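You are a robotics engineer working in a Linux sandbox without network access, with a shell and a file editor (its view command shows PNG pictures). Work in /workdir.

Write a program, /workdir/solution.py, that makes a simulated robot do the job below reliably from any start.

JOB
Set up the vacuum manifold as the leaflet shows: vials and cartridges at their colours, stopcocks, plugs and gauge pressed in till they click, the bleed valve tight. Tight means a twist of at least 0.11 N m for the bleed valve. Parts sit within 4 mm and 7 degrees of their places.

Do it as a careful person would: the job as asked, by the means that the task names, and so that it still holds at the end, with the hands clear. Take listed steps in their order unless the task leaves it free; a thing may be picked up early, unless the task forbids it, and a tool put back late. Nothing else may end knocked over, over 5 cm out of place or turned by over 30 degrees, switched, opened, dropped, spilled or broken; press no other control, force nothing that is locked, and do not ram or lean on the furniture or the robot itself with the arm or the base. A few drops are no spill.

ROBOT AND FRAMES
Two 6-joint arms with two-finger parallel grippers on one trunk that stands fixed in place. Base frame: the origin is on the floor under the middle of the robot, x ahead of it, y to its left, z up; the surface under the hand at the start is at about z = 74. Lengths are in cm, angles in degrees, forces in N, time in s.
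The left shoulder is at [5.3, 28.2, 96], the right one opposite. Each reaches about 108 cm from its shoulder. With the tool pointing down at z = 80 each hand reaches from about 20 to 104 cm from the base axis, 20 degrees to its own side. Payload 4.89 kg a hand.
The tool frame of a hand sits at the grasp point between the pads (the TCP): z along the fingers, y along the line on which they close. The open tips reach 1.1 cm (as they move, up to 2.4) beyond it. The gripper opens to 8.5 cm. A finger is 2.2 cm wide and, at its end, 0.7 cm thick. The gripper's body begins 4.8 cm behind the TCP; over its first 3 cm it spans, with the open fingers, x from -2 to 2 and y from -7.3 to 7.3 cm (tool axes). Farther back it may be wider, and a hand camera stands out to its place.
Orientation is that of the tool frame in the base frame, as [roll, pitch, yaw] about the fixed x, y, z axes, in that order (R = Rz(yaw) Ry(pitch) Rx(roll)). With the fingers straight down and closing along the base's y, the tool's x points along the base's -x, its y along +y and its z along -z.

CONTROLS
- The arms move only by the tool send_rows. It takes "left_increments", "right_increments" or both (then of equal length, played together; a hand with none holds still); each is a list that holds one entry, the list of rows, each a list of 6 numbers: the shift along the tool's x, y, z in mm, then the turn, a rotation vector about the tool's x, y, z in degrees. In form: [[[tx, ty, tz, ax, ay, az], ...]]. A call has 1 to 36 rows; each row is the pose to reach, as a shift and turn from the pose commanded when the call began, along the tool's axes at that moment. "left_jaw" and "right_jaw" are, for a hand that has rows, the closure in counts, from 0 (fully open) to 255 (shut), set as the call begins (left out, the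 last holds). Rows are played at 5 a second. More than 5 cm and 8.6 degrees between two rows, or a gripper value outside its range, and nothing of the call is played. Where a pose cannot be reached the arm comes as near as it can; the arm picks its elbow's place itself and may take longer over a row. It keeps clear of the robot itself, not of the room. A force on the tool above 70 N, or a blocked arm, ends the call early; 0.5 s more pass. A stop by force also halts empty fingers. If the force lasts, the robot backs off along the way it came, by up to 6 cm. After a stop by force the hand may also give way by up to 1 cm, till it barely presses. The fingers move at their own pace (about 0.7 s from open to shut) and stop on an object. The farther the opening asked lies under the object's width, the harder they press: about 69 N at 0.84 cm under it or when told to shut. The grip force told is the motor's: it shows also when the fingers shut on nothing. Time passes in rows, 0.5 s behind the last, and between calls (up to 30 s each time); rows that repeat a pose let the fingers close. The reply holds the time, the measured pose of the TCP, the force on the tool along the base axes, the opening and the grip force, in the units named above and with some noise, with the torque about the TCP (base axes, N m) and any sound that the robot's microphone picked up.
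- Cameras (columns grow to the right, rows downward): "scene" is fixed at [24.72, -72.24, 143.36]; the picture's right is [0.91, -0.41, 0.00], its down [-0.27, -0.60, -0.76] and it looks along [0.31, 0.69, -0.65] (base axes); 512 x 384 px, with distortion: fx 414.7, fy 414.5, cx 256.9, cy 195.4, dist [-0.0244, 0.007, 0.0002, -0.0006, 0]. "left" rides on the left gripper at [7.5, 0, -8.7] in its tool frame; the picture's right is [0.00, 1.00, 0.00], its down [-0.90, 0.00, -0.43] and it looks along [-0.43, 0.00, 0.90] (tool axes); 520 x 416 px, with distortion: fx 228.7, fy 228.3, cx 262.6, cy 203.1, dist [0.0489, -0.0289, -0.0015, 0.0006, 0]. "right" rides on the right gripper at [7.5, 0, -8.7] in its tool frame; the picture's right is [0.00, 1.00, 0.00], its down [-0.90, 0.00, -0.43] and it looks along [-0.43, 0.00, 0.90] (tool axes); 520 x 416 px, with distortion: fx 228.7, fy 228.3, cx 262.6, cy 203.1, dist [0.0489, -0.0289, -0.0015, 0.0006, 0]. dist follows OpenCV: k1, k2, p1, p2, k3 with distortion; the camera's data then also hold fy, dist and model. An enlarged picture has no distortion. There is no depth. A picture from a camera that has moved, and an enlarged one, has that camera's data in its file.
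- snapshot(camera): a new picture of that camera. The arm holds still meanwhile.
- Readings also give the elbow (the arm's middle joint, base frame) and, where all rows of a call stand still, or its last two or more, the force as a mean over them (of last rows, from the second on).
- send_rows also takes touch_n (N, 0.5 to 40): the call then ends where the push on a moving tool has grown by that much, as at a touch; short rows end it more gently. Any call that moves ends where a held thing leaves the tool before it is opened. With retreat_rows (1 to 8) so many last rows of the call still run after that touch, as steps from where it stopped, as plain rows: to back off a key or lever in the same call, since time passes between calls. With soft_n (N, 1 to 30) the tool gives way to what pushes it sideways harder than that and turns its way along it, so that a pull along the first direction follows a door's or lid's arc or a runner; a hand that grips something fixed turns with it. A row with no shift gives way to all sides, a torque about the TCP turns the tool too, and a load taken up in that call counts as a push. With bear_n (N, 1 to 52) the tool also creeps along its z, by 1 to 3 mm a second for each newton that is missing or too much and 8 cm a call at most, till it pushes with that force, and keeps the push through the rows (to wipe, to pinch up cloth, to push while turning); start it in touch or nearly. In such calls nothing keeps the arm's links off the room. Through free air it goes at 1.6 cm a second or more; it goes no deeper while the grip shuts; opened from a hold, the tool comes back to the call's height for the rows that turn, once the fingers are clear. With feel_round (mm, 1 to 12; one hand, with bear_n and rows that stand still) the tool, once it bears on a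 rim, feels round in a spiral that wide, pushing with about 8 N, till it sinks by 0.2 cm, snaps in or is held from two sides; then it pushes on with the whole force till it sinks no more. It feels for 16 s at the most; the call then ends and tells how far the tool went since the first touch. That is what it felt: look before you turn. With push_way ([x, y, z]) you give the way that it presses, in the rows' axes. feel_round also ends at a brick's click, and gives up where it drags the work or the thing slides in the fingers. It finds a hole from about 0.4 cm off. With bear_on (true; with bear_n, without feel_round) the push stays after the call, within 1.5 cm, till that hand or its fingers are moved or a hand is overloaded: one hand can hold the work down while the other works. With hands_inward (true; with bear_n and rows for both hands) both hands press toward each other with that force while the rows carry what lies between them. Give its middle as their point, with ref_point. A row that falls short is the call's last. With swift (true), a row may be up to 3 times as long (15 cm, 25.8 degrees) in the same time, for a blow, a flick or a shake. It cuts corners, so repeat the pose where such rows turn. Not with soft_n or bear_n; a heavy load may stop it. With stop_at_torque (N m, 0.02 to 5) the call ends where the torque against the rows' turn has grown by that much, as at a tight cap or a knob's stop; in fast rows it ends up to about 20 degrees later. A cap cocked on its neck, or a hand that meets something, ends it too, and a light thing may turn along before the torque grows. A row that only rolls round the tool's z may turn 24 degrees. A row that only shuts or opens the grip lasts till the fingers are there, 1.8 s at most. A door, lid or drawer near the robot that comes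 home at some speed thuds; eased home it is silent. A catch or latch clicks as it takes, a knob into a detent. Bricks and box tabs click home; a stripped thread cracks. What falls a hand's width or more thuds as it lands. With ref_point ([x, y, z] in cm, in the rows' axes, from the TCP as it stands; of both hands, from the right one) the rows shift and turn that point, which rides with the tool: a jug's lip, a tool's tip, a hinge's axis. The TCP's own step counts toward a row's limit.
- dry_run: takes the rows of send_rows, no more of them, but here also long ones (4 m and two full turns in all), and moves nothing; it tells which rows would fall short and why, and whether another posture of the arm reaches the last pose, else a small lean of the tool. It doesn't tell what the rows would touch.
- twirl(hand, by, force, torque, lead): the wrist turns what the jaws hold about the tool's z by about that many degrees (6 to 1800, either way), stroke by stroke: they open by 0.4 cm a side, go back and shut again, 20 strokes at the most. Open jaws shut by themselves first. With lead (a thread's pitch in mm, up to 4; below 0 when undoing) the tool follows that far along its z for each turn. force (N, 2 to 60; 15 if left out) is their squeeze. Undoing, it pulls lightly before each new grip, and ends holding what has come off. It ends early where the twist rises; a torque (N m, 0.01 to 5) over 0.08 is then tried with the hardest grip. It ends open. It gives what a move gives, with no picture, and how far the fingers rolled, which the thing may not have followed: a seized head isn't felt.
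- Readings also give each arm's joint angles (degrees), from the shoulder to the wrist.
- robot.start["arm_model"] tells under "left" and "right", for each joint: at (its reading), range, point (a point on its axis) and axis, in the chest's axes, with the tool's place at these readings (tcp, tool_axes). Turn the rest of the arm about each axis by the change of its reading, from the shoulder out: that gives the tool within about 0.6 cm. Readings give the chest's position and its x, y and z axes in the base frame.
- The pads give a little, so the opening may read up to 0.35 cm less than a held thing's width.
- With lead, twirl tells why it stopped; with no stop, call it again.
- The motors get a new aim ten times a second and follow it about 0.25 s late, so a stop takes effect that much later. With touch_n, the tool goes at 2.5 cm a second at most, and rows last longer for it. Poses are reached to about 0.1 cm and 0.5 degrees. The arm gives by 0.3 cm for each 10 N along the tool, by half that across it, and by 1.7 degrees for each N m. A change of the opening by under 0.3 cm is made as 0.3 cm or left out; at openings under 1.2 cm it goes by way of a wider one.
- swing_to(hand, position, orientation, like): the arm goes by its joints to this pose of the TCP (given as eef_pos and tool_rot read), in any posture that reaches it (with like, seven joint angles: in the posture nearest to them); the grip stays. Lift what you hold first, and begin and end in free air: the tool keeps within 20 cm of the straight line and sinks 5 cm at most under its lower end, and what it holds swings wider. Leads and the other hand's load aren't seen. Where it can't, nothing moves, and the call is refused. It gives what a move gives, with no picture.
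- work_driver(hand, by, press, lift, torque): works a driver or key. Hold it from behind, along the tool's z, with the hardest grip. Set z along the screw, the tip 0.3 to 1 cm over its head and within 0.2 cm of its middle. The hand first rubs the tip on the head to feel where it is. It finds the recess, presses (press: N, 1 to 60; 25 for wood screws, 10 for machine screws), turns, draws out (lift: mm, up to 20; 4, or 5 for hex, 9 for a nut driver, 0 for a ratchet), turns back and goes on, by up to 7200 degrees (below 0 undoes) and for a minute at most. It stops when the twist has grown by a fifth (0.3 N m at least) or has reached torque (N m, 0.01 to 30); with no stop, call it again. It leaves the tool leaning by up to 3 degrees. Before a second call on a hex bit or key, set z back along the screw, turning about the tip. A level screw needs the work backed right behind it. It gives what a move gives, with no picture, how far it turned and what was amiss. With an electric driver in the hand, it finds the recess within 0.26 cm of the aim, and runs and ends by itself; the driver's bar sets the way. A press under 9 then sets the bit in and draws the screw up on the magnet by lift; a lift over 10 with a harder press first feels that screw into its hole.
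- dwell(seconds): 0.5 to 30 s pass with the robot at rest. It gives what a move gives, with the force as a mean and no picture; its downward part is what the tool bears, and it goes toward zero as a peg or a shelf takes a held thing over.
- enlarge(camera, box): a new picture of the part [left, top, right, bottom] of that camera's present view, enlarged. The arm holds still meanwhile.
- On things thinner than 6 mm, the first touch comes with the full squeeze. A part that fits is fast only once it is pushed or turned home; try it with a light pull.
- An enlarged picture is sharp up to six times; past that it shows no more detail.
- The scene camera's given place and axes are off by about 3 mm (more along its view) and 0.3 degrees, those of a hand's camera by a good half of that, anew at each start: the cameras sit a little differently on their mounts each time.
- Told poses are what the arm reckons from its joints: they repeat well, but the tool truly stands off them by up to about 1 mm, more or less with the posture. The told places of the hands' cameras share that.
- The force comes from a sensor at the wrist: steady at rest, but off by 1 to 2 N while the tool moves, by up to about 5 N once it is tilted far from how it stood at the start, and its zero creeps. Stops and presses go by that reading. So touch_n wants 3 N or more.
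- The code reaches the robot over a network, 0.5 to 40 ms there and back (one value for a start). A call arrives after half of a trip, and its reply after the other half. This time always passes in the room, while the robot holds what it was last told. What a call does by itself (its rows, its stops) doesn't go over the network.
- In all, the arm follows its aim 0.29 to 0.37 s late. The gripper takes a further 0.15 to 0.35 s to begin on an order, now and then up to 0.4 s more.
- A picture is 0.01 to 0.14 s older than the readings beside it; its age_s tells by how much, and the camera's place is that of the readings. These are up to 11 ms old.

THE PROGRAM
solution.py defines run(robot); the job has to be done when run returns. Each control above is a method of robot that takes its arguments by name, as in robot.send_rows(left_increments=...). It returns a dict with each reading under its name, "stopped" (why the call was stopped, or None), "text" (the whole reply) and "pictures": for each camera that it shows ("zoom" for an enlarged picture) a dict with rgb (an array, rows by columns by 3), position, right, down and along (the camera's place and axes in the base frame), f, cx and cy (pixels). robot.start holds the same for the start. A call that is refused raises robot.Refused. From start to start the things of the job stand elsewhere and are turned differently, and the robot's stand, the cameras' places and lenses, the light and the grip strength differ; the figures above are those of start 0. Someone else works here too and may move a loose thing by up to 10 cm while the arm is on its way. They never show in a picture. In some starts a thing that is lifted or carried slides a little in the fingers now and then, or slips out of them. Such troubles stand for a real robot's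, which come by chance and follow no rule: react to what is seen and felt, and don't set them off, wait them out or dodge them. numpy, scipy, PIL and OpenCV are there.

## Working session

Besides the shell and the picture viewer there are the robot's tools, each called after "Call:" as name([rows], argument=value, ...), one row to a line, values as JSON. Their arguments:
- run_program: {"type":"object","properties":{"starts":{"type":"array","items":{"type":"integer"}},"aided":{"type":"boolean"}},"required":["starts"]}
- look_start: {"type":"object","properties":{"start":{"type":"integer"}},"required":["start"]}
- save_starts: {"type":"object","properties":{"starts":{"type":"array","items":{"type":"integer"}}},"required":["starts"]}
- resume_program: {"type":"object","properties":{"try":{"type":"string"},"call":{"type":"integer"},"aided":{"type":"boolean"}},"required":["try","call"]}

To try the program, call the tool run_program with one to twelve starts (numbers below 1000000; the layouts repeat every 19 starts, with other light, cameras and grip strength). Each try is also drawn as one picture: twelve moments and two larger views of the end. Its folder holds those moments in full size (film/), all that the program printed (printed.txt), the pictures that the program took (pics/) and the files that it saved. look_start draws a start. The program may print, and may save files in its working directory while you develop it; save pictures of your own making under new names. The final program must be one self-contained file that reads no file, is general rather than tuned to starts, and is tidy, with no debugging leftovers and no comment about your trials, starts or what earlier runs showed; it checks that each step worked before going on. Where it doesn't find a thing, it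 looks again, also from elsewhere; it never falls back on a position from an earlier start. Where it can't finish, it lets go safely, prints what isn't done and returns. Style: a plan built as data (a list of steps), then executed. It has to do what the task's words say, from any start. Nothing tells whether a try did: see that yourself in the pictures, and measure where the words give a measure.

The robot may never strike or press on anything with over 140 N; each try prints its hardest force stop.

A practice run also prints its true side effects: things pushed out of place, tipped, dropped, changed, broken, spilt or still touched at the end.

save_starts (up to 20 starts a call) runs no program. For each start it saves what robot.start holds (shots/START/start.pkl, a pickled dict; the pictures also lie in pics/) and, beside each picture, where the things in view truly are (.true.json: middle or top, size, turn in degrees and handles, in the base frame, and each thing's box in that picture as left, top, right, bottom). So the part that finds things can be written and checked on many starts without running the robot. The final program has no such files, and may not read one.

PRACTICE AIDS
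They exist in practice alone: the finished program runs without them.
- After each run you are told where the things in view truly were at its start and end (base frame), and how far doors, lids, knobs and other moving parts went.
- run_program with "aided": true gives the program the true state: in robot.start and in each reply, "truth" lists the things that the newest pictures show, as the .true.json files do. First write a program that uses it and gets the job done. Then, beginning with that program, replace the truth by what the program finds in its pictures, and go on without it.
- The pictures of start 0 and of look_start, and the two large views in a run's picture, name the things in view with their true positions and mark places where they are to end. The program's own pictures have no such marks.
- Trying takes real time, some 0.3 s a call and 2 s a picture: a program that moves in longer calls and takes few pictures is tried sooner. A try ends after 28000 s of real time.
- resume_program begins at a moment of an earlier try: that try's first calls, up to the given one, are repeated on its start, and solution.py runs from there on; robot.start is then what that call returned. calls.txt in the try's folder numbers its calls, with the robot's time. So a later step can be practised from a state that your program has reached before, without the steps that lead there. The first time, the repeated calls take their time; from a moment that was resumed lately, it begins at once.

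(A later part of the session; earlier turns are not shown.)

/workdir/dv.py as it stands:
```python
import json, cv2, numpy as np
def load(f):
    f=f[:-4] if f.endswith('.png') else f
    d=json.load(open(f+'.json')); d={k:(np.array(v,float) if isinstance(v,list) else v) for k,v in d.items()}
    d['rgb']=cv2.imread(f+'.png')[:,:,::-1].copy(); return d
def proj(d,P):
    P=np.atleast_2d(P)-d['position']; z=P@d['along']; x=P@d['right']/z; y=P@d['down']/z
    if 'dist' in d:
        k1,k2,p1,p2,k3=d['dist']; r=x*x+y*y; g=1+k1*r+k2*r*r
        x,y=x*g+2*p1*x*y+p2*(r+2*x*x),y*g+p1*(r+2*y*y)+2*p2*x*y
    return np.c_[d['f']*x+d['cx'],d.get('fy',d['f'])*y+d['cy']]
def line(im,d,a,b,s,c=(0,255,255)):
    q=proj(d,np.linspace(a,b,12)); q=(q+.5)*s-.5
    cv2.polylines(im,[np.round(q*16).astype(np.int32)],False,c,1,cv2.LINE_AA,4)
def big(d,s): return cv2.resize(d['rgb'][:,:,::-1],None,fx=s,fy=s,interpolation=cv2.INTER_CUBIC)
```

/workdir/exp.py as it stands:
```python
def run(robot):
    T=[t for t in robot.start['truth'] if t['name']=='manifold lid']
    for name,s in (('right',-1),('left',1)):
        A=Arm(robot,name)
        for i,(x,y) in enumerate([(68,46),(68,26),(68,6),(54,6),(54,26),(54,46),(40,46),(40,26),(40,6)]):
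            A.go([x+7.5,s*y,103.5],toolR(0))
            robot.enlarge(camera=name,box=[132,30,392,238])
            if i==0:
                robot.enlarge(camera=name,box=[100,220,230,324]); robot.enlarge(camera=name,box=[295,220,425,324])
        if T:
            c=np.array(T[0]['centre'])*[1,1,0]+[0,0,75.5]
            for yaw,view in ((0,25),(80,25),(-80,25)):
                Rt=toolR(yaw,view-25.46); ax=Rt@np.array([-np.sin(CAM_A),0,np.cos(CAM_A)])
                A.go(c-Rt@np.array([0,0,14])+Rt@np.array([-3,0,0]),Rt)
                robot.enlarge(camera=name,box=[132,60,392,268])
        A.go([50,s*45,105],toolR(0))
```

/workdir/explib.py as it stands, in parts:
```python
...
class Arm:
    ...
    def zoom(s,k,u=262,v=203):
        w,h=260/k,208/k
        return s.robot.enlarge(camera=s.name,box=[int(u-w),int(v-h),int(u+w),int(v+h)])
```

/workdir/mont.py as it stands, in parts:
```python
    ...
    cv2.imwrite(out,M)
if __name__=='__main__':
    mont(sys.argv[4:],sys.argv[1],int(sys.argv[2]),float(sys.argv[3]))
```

View /workdir/v/a.png

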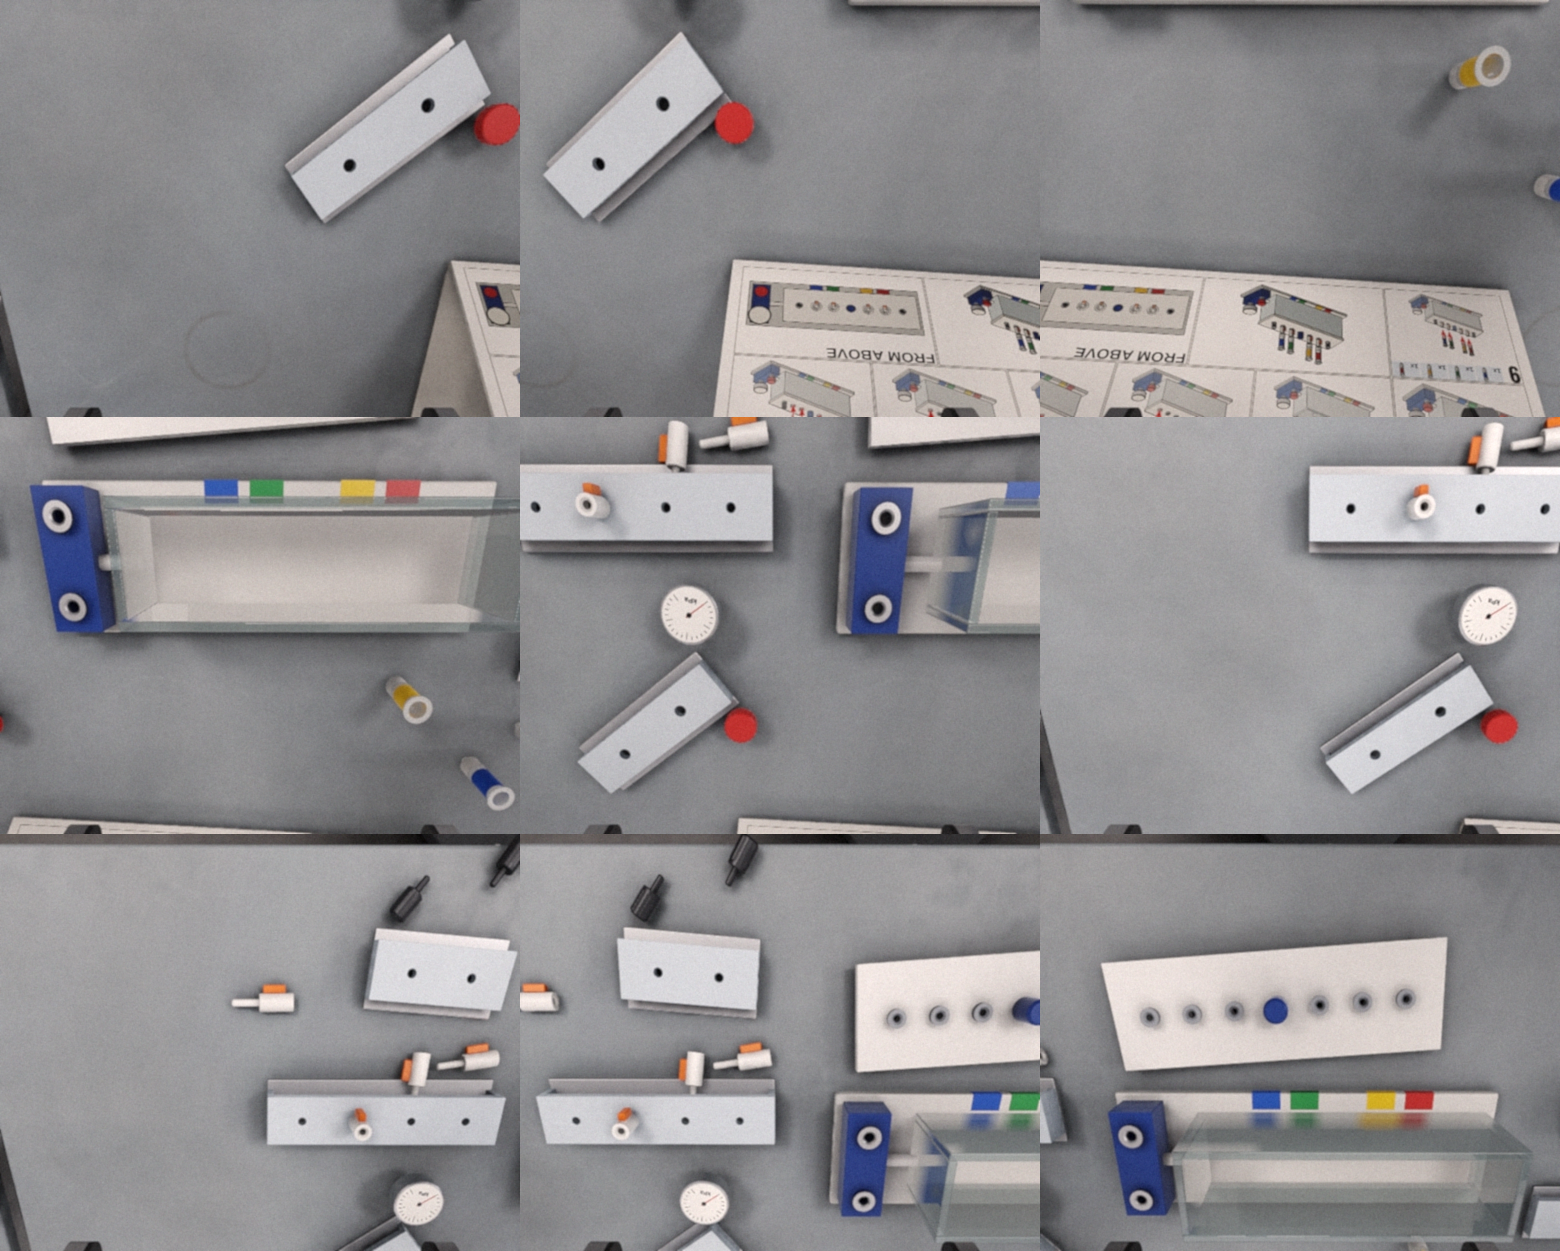

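```bash
cd /workdir; cat > ortho.py <<'E'
from dv import *
import glob,sys
def views(s):
    f=sorted(glob.glob(f'sv/{s}/*zoom.png'))
    return [load(f[i]) for i in [0,3,4,5,6,7,8,9,10,14,17,18,19,20,21,22,23,24]]
def ortho(V,x0,x1,y0,y1,k,z=75):
    X,Y=np.meshgrid(np.arange(x1,x0,-1/k),np.arange(y1,y0,-1/k),indexing='ij')
    P=np.c_[X.ravel(),Y.ravel(),np.full(X.size,z)]
    out=np.zeros(X.shape+(3,),np.uint8); best=np.full(X.shape,1e9)
    for d in V:
        q=proj(d,P).astype(np.float32).reshape(X.shape+(2,))
        ok=(q[...,0]>1)&(q[...,0]<518)&(q[...,1]>1)&(q[...,1]<400)
        dist=np.hypot(X-d['position'][0],Y-d['position'][1]); ok&=dist<best
        im=cv2.remap(d['rgb'],q[...,0],q[...,1],cv2.INTER_LINEAR)
        out[ok]=im[ok]; best[ok]=dist[ok]
    return out[:,:,::-1].copy()
if __name__=='__main__':
    ims=[]
    for s in range(19):
        import json
        T=json.load(open(f'shots/{s}/pics/000_right.true.json'))['things']+json.load(open(f'shots/{s}/pics/000_scene.true.json'))['things']
        c=[t for t in T if t['name']=='manifold lid'][0]['centre']
        im=ortho(views(s),c[0]-12,c[0]+36,c[1]-50,c[1]-10,9.5); cv2.putText(im,str(s),(5,25),0,0.9,(0,255,255),2); ims.append(im[:456,:380])
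    ims.append(ims[0]*0)
    for n,part in (('a',ims[:10]),('b',ims[10:])):
        cv2.imwrite(f'v/{n}.png',np.vstack([np.hstack(part[:5]),np.hstack(part[5:])]))
E
python3 ortho.py
```

```text
(no output)
```

View /workdir/v/a.png

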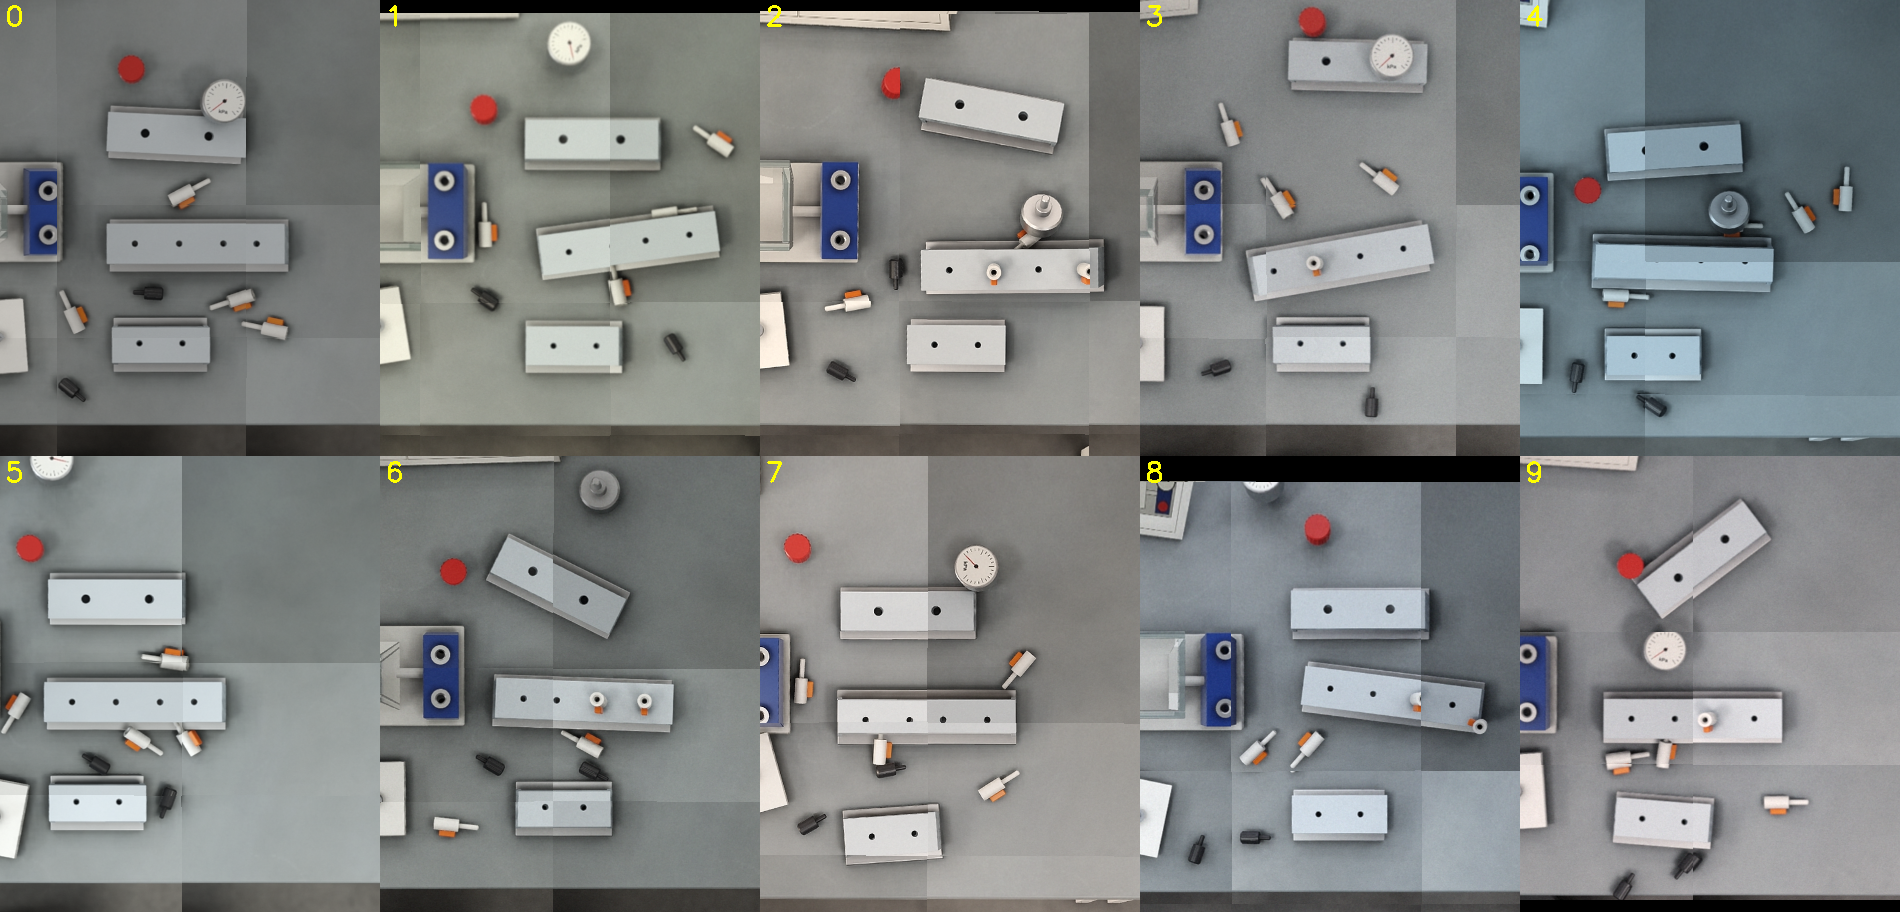

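View /workdir/v/b.png

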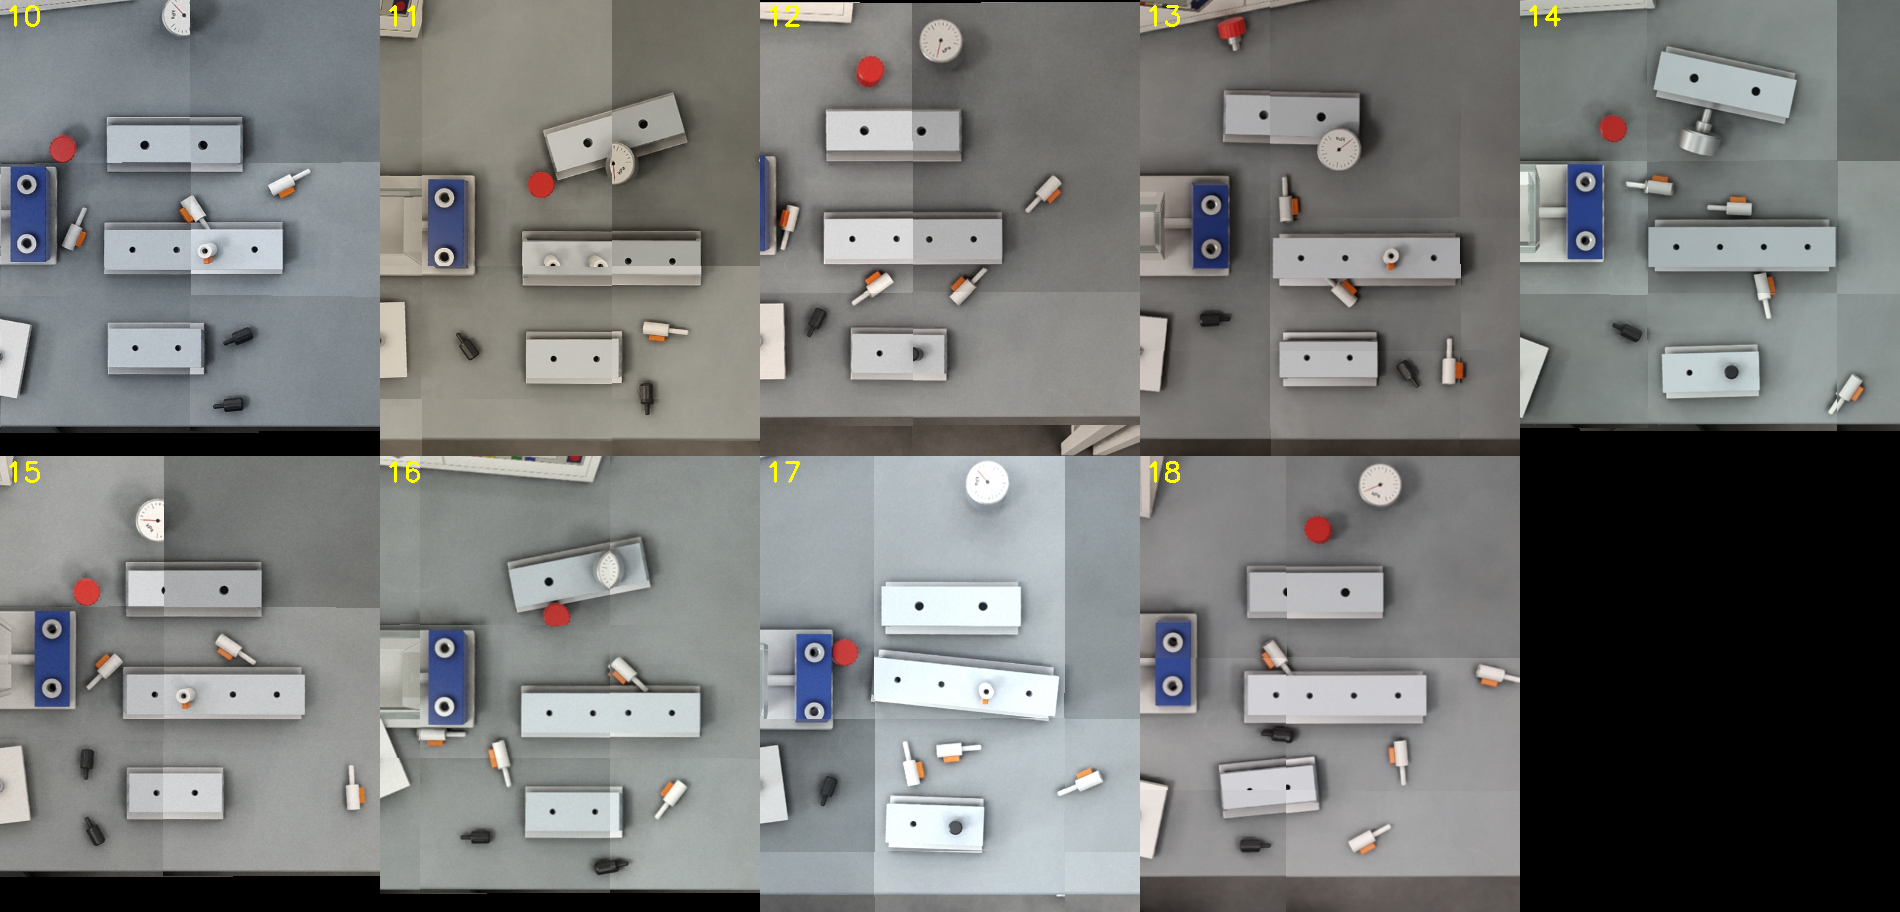

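```bash
cd /workdir
python3 - <<'E'
from dv import *
import glob
out=[]
for s,i in ((0,1),(0,2),(9,15)):
    f=sorted(glob.glob(f'sv/{s}/*zoom.png')); d=load(f[i]); im=big(d,1); im=(255*(im/255.)**0.6).astype(np.uint8)
    Rc=np.c_[d['right'],d['down'],d['along']]; a=np.radians(25.46)
    M=np.array([[0,1,0],[-np.cos(a),0,-np.sin(a)],[-np.sin(a),0,np.cos(a)]]).T
    Rt=Rc@M.T; pt=d['position']-Rt@[7.5,0,-8.7]
    print(pt.round(3),Rt.round(4).tolist(),d['f'],d['cx'],d['cy'])
    for sg in (-1,1):
        y0,y1=sg*4.27,sg*4.97
        for A,B in (([-1.1,y0,-2.6],[-1.1,y0,1.1]),([-1.1,y0,1.1],[1.1,y0,1.1]),([1.1,y0,1.1],[1.1,y1,1.1]),([1.1,y1,1.1],[1.1,y1,-2.6]),([1.1,y0,1.1],[1.1,y0,-2.6])):
            line(im,d,pt+Rt@A,pt+Rt@B,1)
    out.append(im)
cv2.imwrite('v/a.png',np.hstack(out))
import pickle
from scipy.spatial.transform import Rotation as Rot
for s in range(6):
    st=pickle.load(open(f'shots/{s}/start.pkl','rb'))
    for n in ('left','right'):
        R=Rot.from_euler('xyz',st[n+'_tool_rot'],degrees=True).as_matrix(); d=st[n]if n in st else st['pictures'][n]
        print(s,n,(R.T@(d['position']-st[n+'_eef_pos'])).round(2),(R.T@d['along']).round(3),(R.T@d['right']).round(3),d['f'],d['cx'],d['cy'],d['rgb'].shape,st[n+'_finger_gap'])
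E
```

```text
[ 75.33  -45.991 103.392] [[-1.0, -0.0018, -0.0023], [-0.0017, 1.0, 0.0019], [0.0023, 0.0018, -1.0]] 924.9 649.0 -68.3
[ 75.33  -45.991 103.392] [[-1.0, -0.0018, -0.0023], [-0.0017, 1.0, 0.0019], [0.0023, 0.0018, -1.0]] 924.9 -127.6 -68.0
[ 75.506  46.028 103.586] [[-1.0, 0.0004, -0.0004], [0.0004, 1.0, 0.0001], [0.0004, 0.0001, -1.0]] 924.9 649.0 -68.3
0 left [ 7.54  0.06 -8.75] [-0.43   0.001  0.903] [ 0.001  1.    -0.001] 228.7 262.6 203.1 (416, 520, 3) 8.53
0 right [ 7.64 -0.02 -8.67] [-0.428  0.002  0.904] [ 0.002  1.    -0.001] 228.7 262.6 203.1 (416, 520, 3) 8.53
1 left [ 7.47  0.06 -8.75] [-0.43  -0.001  0.903] [-0.002  1.     0.   ] 228.7 262.6 203.1 (416, 520, 3) 8.52
1 right [ 7.5   0.07 -8.67] [-0.43   0.001  0.903] [-0.001  1.    -0.001] 228.7 262.6 203.1 (416, 520, 3) 8.52
2 left [ 7.53 -0.05 -8.72] [-0.431 -0.001  0.902] [-0.001  1.     0.   ] 228.7 262.6 203.1 (416, 520, 3) 8.52
2 right [ 7.5  -0.14 -8.67] [-0.431  0.     0.902] [-0.001  1.    -0.001] 228.7 262.6 203.1 (416, 520, 3) 8.52
3 left [ 7.56  0.01 -8.75] [-0.431  0.001  0.902] [ 0.001  1.    -0.   ] 228.7 262.6 203.1 (416, 520, 3) 8.53
3 right [ 7.58 -0.02 -8.66] [-0.429 -0.     0.903] [-0.  1.  0.] 228.7 262.6 203.1 (416, 520, 3) 8.53
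4 left [ 7.57  0.02 -8.77] [-0.43   0.003  0.903] [ 0.001  1.    -0.002] 228.7 262.6 203.1 (416, 520, 3) 8.52
4 right [ 7.6  -0.04 -8.66] [-0.43   0.002  0.903] [ 0.001  1.    -0.002] 228.7 262.6 203.1 (416, 520, 3) 8.52
5 left [ 7.51  0.03 -8.72] [-0.43  -0.002  0.903] [-0.001  1.     0.002] 228.7 262.6 203.1 (416, 520, 3) 8.52
5 right [ 7.56  0.07 -8.69] [-0.43  -0.002  0.903] [-0.001  1.     0.002] 228.7 262.6 203.1 (416, 520, 3) 8.52
```

View /workdir/v/a.png

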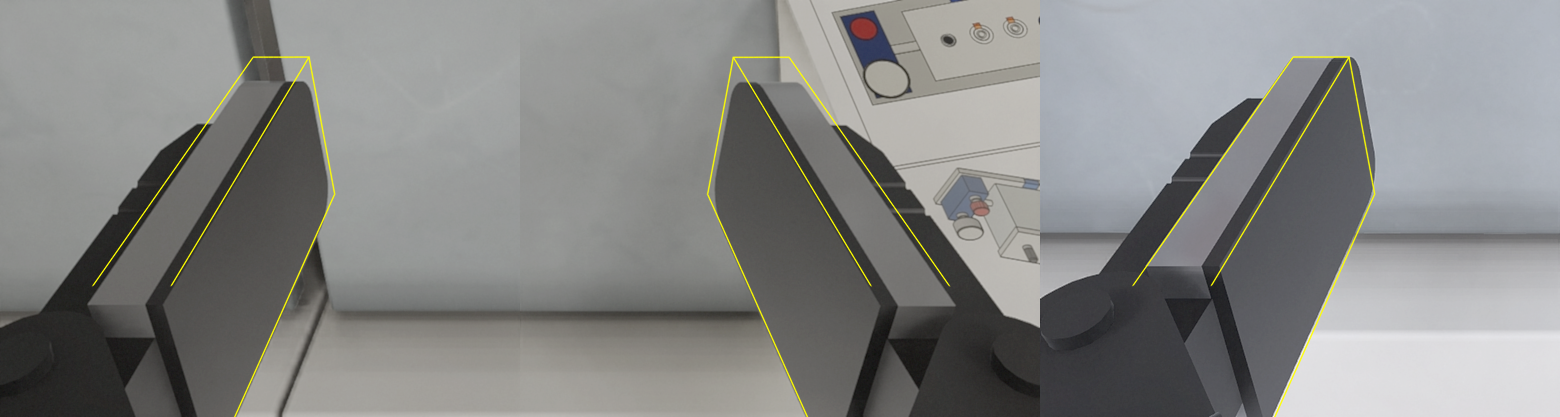

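```bash
cd /workdir; cat > tri.py <<'E'
from dv import *
import glob
def ray(d,u,v):
    r=d['along']+d['right']*(u-d['cx'])/d['f']+d['down']*(v-d['cy'])/d['f']; return r/np.linalg.norm(r)
def tri(obs):
    A=np.zeros((3,3)); b=np.zeros(3)
    for d,u,v in obs:
        r=ray(d,u,v); M=np.eye(3)-np.outer(r,r); A+=M; b+=M@d['position']
    return np.linalg.solve(A,b)
def plane(d,u,v,z):
    r=ray(d,u,v); return d['position']+r*(z-d['position'][2])/r[2]
if __name__=='__main__':
    R=[load(f) for f in sorted(glob.glob('runs/003_start0/pics/*zoom.png'))]
    L=[load(f) for f in sorted(glob.glob('runs/004_start0/pics/*zoom.png'))]; L=L[:7]+L[8:]
    def r(i,u,v): return R[i],(u-624*(i%3))/1.2,(v-500*(i//3))/1.2
    def l(i,u,v): u*=1872/1861; v*=1872/1861; return L[i],(u-624*(i%3))/1.2,(v-500*(i//3))/1.2
    P=lambda n,p: print(n,np.round(p,2))
    P('A',tri([r(0,316,139),r(1,1021,262),r(2,1566,207)])); P('B',tri([r(0,436,139),r(1,1016,309),r(2,1663,207)])); P('D',tri([r(0,316,461),r(1,788,262),r(2,1565,328)]))
    P('port n',tri([r(0,378,200),r(1,974,297),r(2,1612,248)])); P('port f',tri([r(0,378,404),r(1,836,297),r(2,1603,321)]))
    P('plate n',tri([r(0,299,138),r(1,1029,190),r(2,1550,122)])); P('plate f',tri([r(0,299,446),r(1,786,190)]))
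    P('grack1',tri([r(3,89,581),r(4,806,554)]));P('grack2',tri([r(3,508,602),r(4,1161,739)]));P('grack3',tri([r(3,495,718),r(4,1085,784)]))
    P('ghole',tri([r(3,202,646),r(4,894,664)]));P('ghole',tri([r(3,391,655),r(4,1049,731)]))
    P('gbase',tri([r(3,109,566),r(4,826,508)]));P('gbase',tri([r(3,493,585),r(4,1167,691)]));P('gbase far',plane(*r(3,479,733),74.5))
    P('gauge',tri([r(3,155,753),r(4,815,763)])); P('g edge',plane(*r(3,92,750),78.3)); P('valve',tri([r(3,427,841),r(4,983,827)])); P('v edge',plane(*r(3,466,841),77.4))
    for n,a,b in (('blue',(218,931),(843,166)),('red',(499,931),(1115,166))): pass
    for n,u,v in (('blue0',217,901),('blue1',262,931),('green0',277,901),('green1',321,931),('yel0',396,901),('yel1',440,931),('red0',455,901)): P(n,plane(*l(3,u,v),74.8))
    P('tank top n+',tri([l(0,571,211),l(2,1477,247)])); P('tank top f+',tri([l(0,570,336),l(2,1718,247)])); P('tank top n-',plane(*l(0,139,208),84.8))
    P('plate n+',tri([l(0,516,201),l(1,1210,166),l(2,1455,55)])); P('plate f+',plane(*l(2,1720,55),74.8)); P('foot n+',plane(*l(2,1497,75),74.8)); P('foot f+',plane(*l(2,1675,77),74.8))
    P('lid c',tri([l(3,69,688),l(4,730,723),l(0,138,39)])); P('lid c',tri([l(3,541,655),l(5,1340,713),l(0,476,17)])); P('lid c',tri([l(3,551,801),l(5,1711,705),l(0,482,121)]))
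    P('lid port',tri([l(3,124,758),l(4,853,789)])); P('lid port',tri([l(3,493,732),l(5,1535,785)])); P('knob',tri([l(3,309,745),l(1,930,70)]))
    P('car top',tri([l(6,140,1197),l(0,603,46)])); P('car top',tri([l(6,487,1218),l(7,900,1177)])); P('car top',tri([l(6,484,1290),l(7,1003,1178)])); P('car hole',tri([l(6,442,1251),l(7,946,1214),l(8,1736,1042)]));P('car hole',tri([l(6,378,1247),l(7,939,1261),l(8,1636,1035)]))
    P('car base',tri([l(6,519,1205),l(7,874,1034)])); P('car knob',tri([l(6,312,1243),l(8,1531,1103)]))
    P('vrack',tri([l(6,143,1368),l(8,1333,1176)])); P('vrack',tri([l(8,1771,1233),l(9,290,1557)]));P('vrack',tri([l(8,1740,1284),l(9,264,1742)])); P('vbase',tri([l(6,164,1343),l(8,1350,1118)]))
    P('vial',tri([l(6,275,1461),l(8,1497,1301)]))
E
python3 tri.py
```

```text
A [ 55.61 -15.87  78.44]
B [ 55.53 -12.52  78.45]
D [ 64.74 -15.84  78.42]
port n [ 57.37 -14.16  78.92]
port f [ 63.02 -14.15  78.93]
plate n [ 54.98 -16.42  74.92]
plate f [ 65.3  -16.4   75.02]
grack1 [ 65.94 -35.66  75.81]
grack2 [ 66.67 -21.36  76.22]
grack3 [ 70.63 -21.55  76.17]
ghole [ 68.17 -31.84  76.12]
ghole [ 68.46 -25.29  76.16]
gbase [ 65.25 -35.47  74.44]
gbase [ 65.88 -21.32  74.41]
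gbase far [ 71.43 -21.61  74.5 ]
gauge [ 71.54 -32.99  78.38]
g edge [ 71.47 -35.03  78.3 ]
valve [ 74.92 -23.95  76.94]
v edge [ 74.78 -22.74  77.4 ]
blue0 [54.62 -5.06 74.8 ]
blue1 [56.24 -2.64 74.8 ]
green0 [54.62 -1.83 74.8 ]
green1 [56.24  0.54 74.8 ]
yel0 [54.63  4.58 74.8 ]
yel1 [56.25  6.95 74.8 ]
red0 [54.63  7.76 74.8 ]
tank top n+ [56.65 14.67 83.8 ]
tank top f+ [63.67 14.68 83.78]
tank top n- [56.68 -9.19 84.8 ]
plate n+ [55.12 15.45 74.85]
plate f+ [65.35 15.49 74.8 ]
foot n+ [56.7  14.61 74.8 ]
foot f+ [63.78 14.53 74.8 ]
lid c [ 43.31 -12.71  75.57]
lid c [41.57 12.09 75.6 ]
lid c [49.23 12.6  75.62]
lid port [46.89 -9.6  76.19]
lid port [45.62  9.38 76.05]
knob [46.23 -0.09 78.43]
car top [44.67 20.06 78.  ]
car top [45.73 37.05 78.06]
car top [49.27 36.95 77.99]
car hole [47.41 34.91 78.06]
car hole [47.19 31.74 78.05]
car base [44.84 40.03 74.3 ]
car knob [46.9  28.51 82.77]
vrack [53.15 20.24 77.7 ]
vrack [56.03 38.66 77.97]
vrack [59.83 38.2  77.6 ]
vbase [52.45 20.39 74.62]
vial [56.15 26.94 81.65]
```

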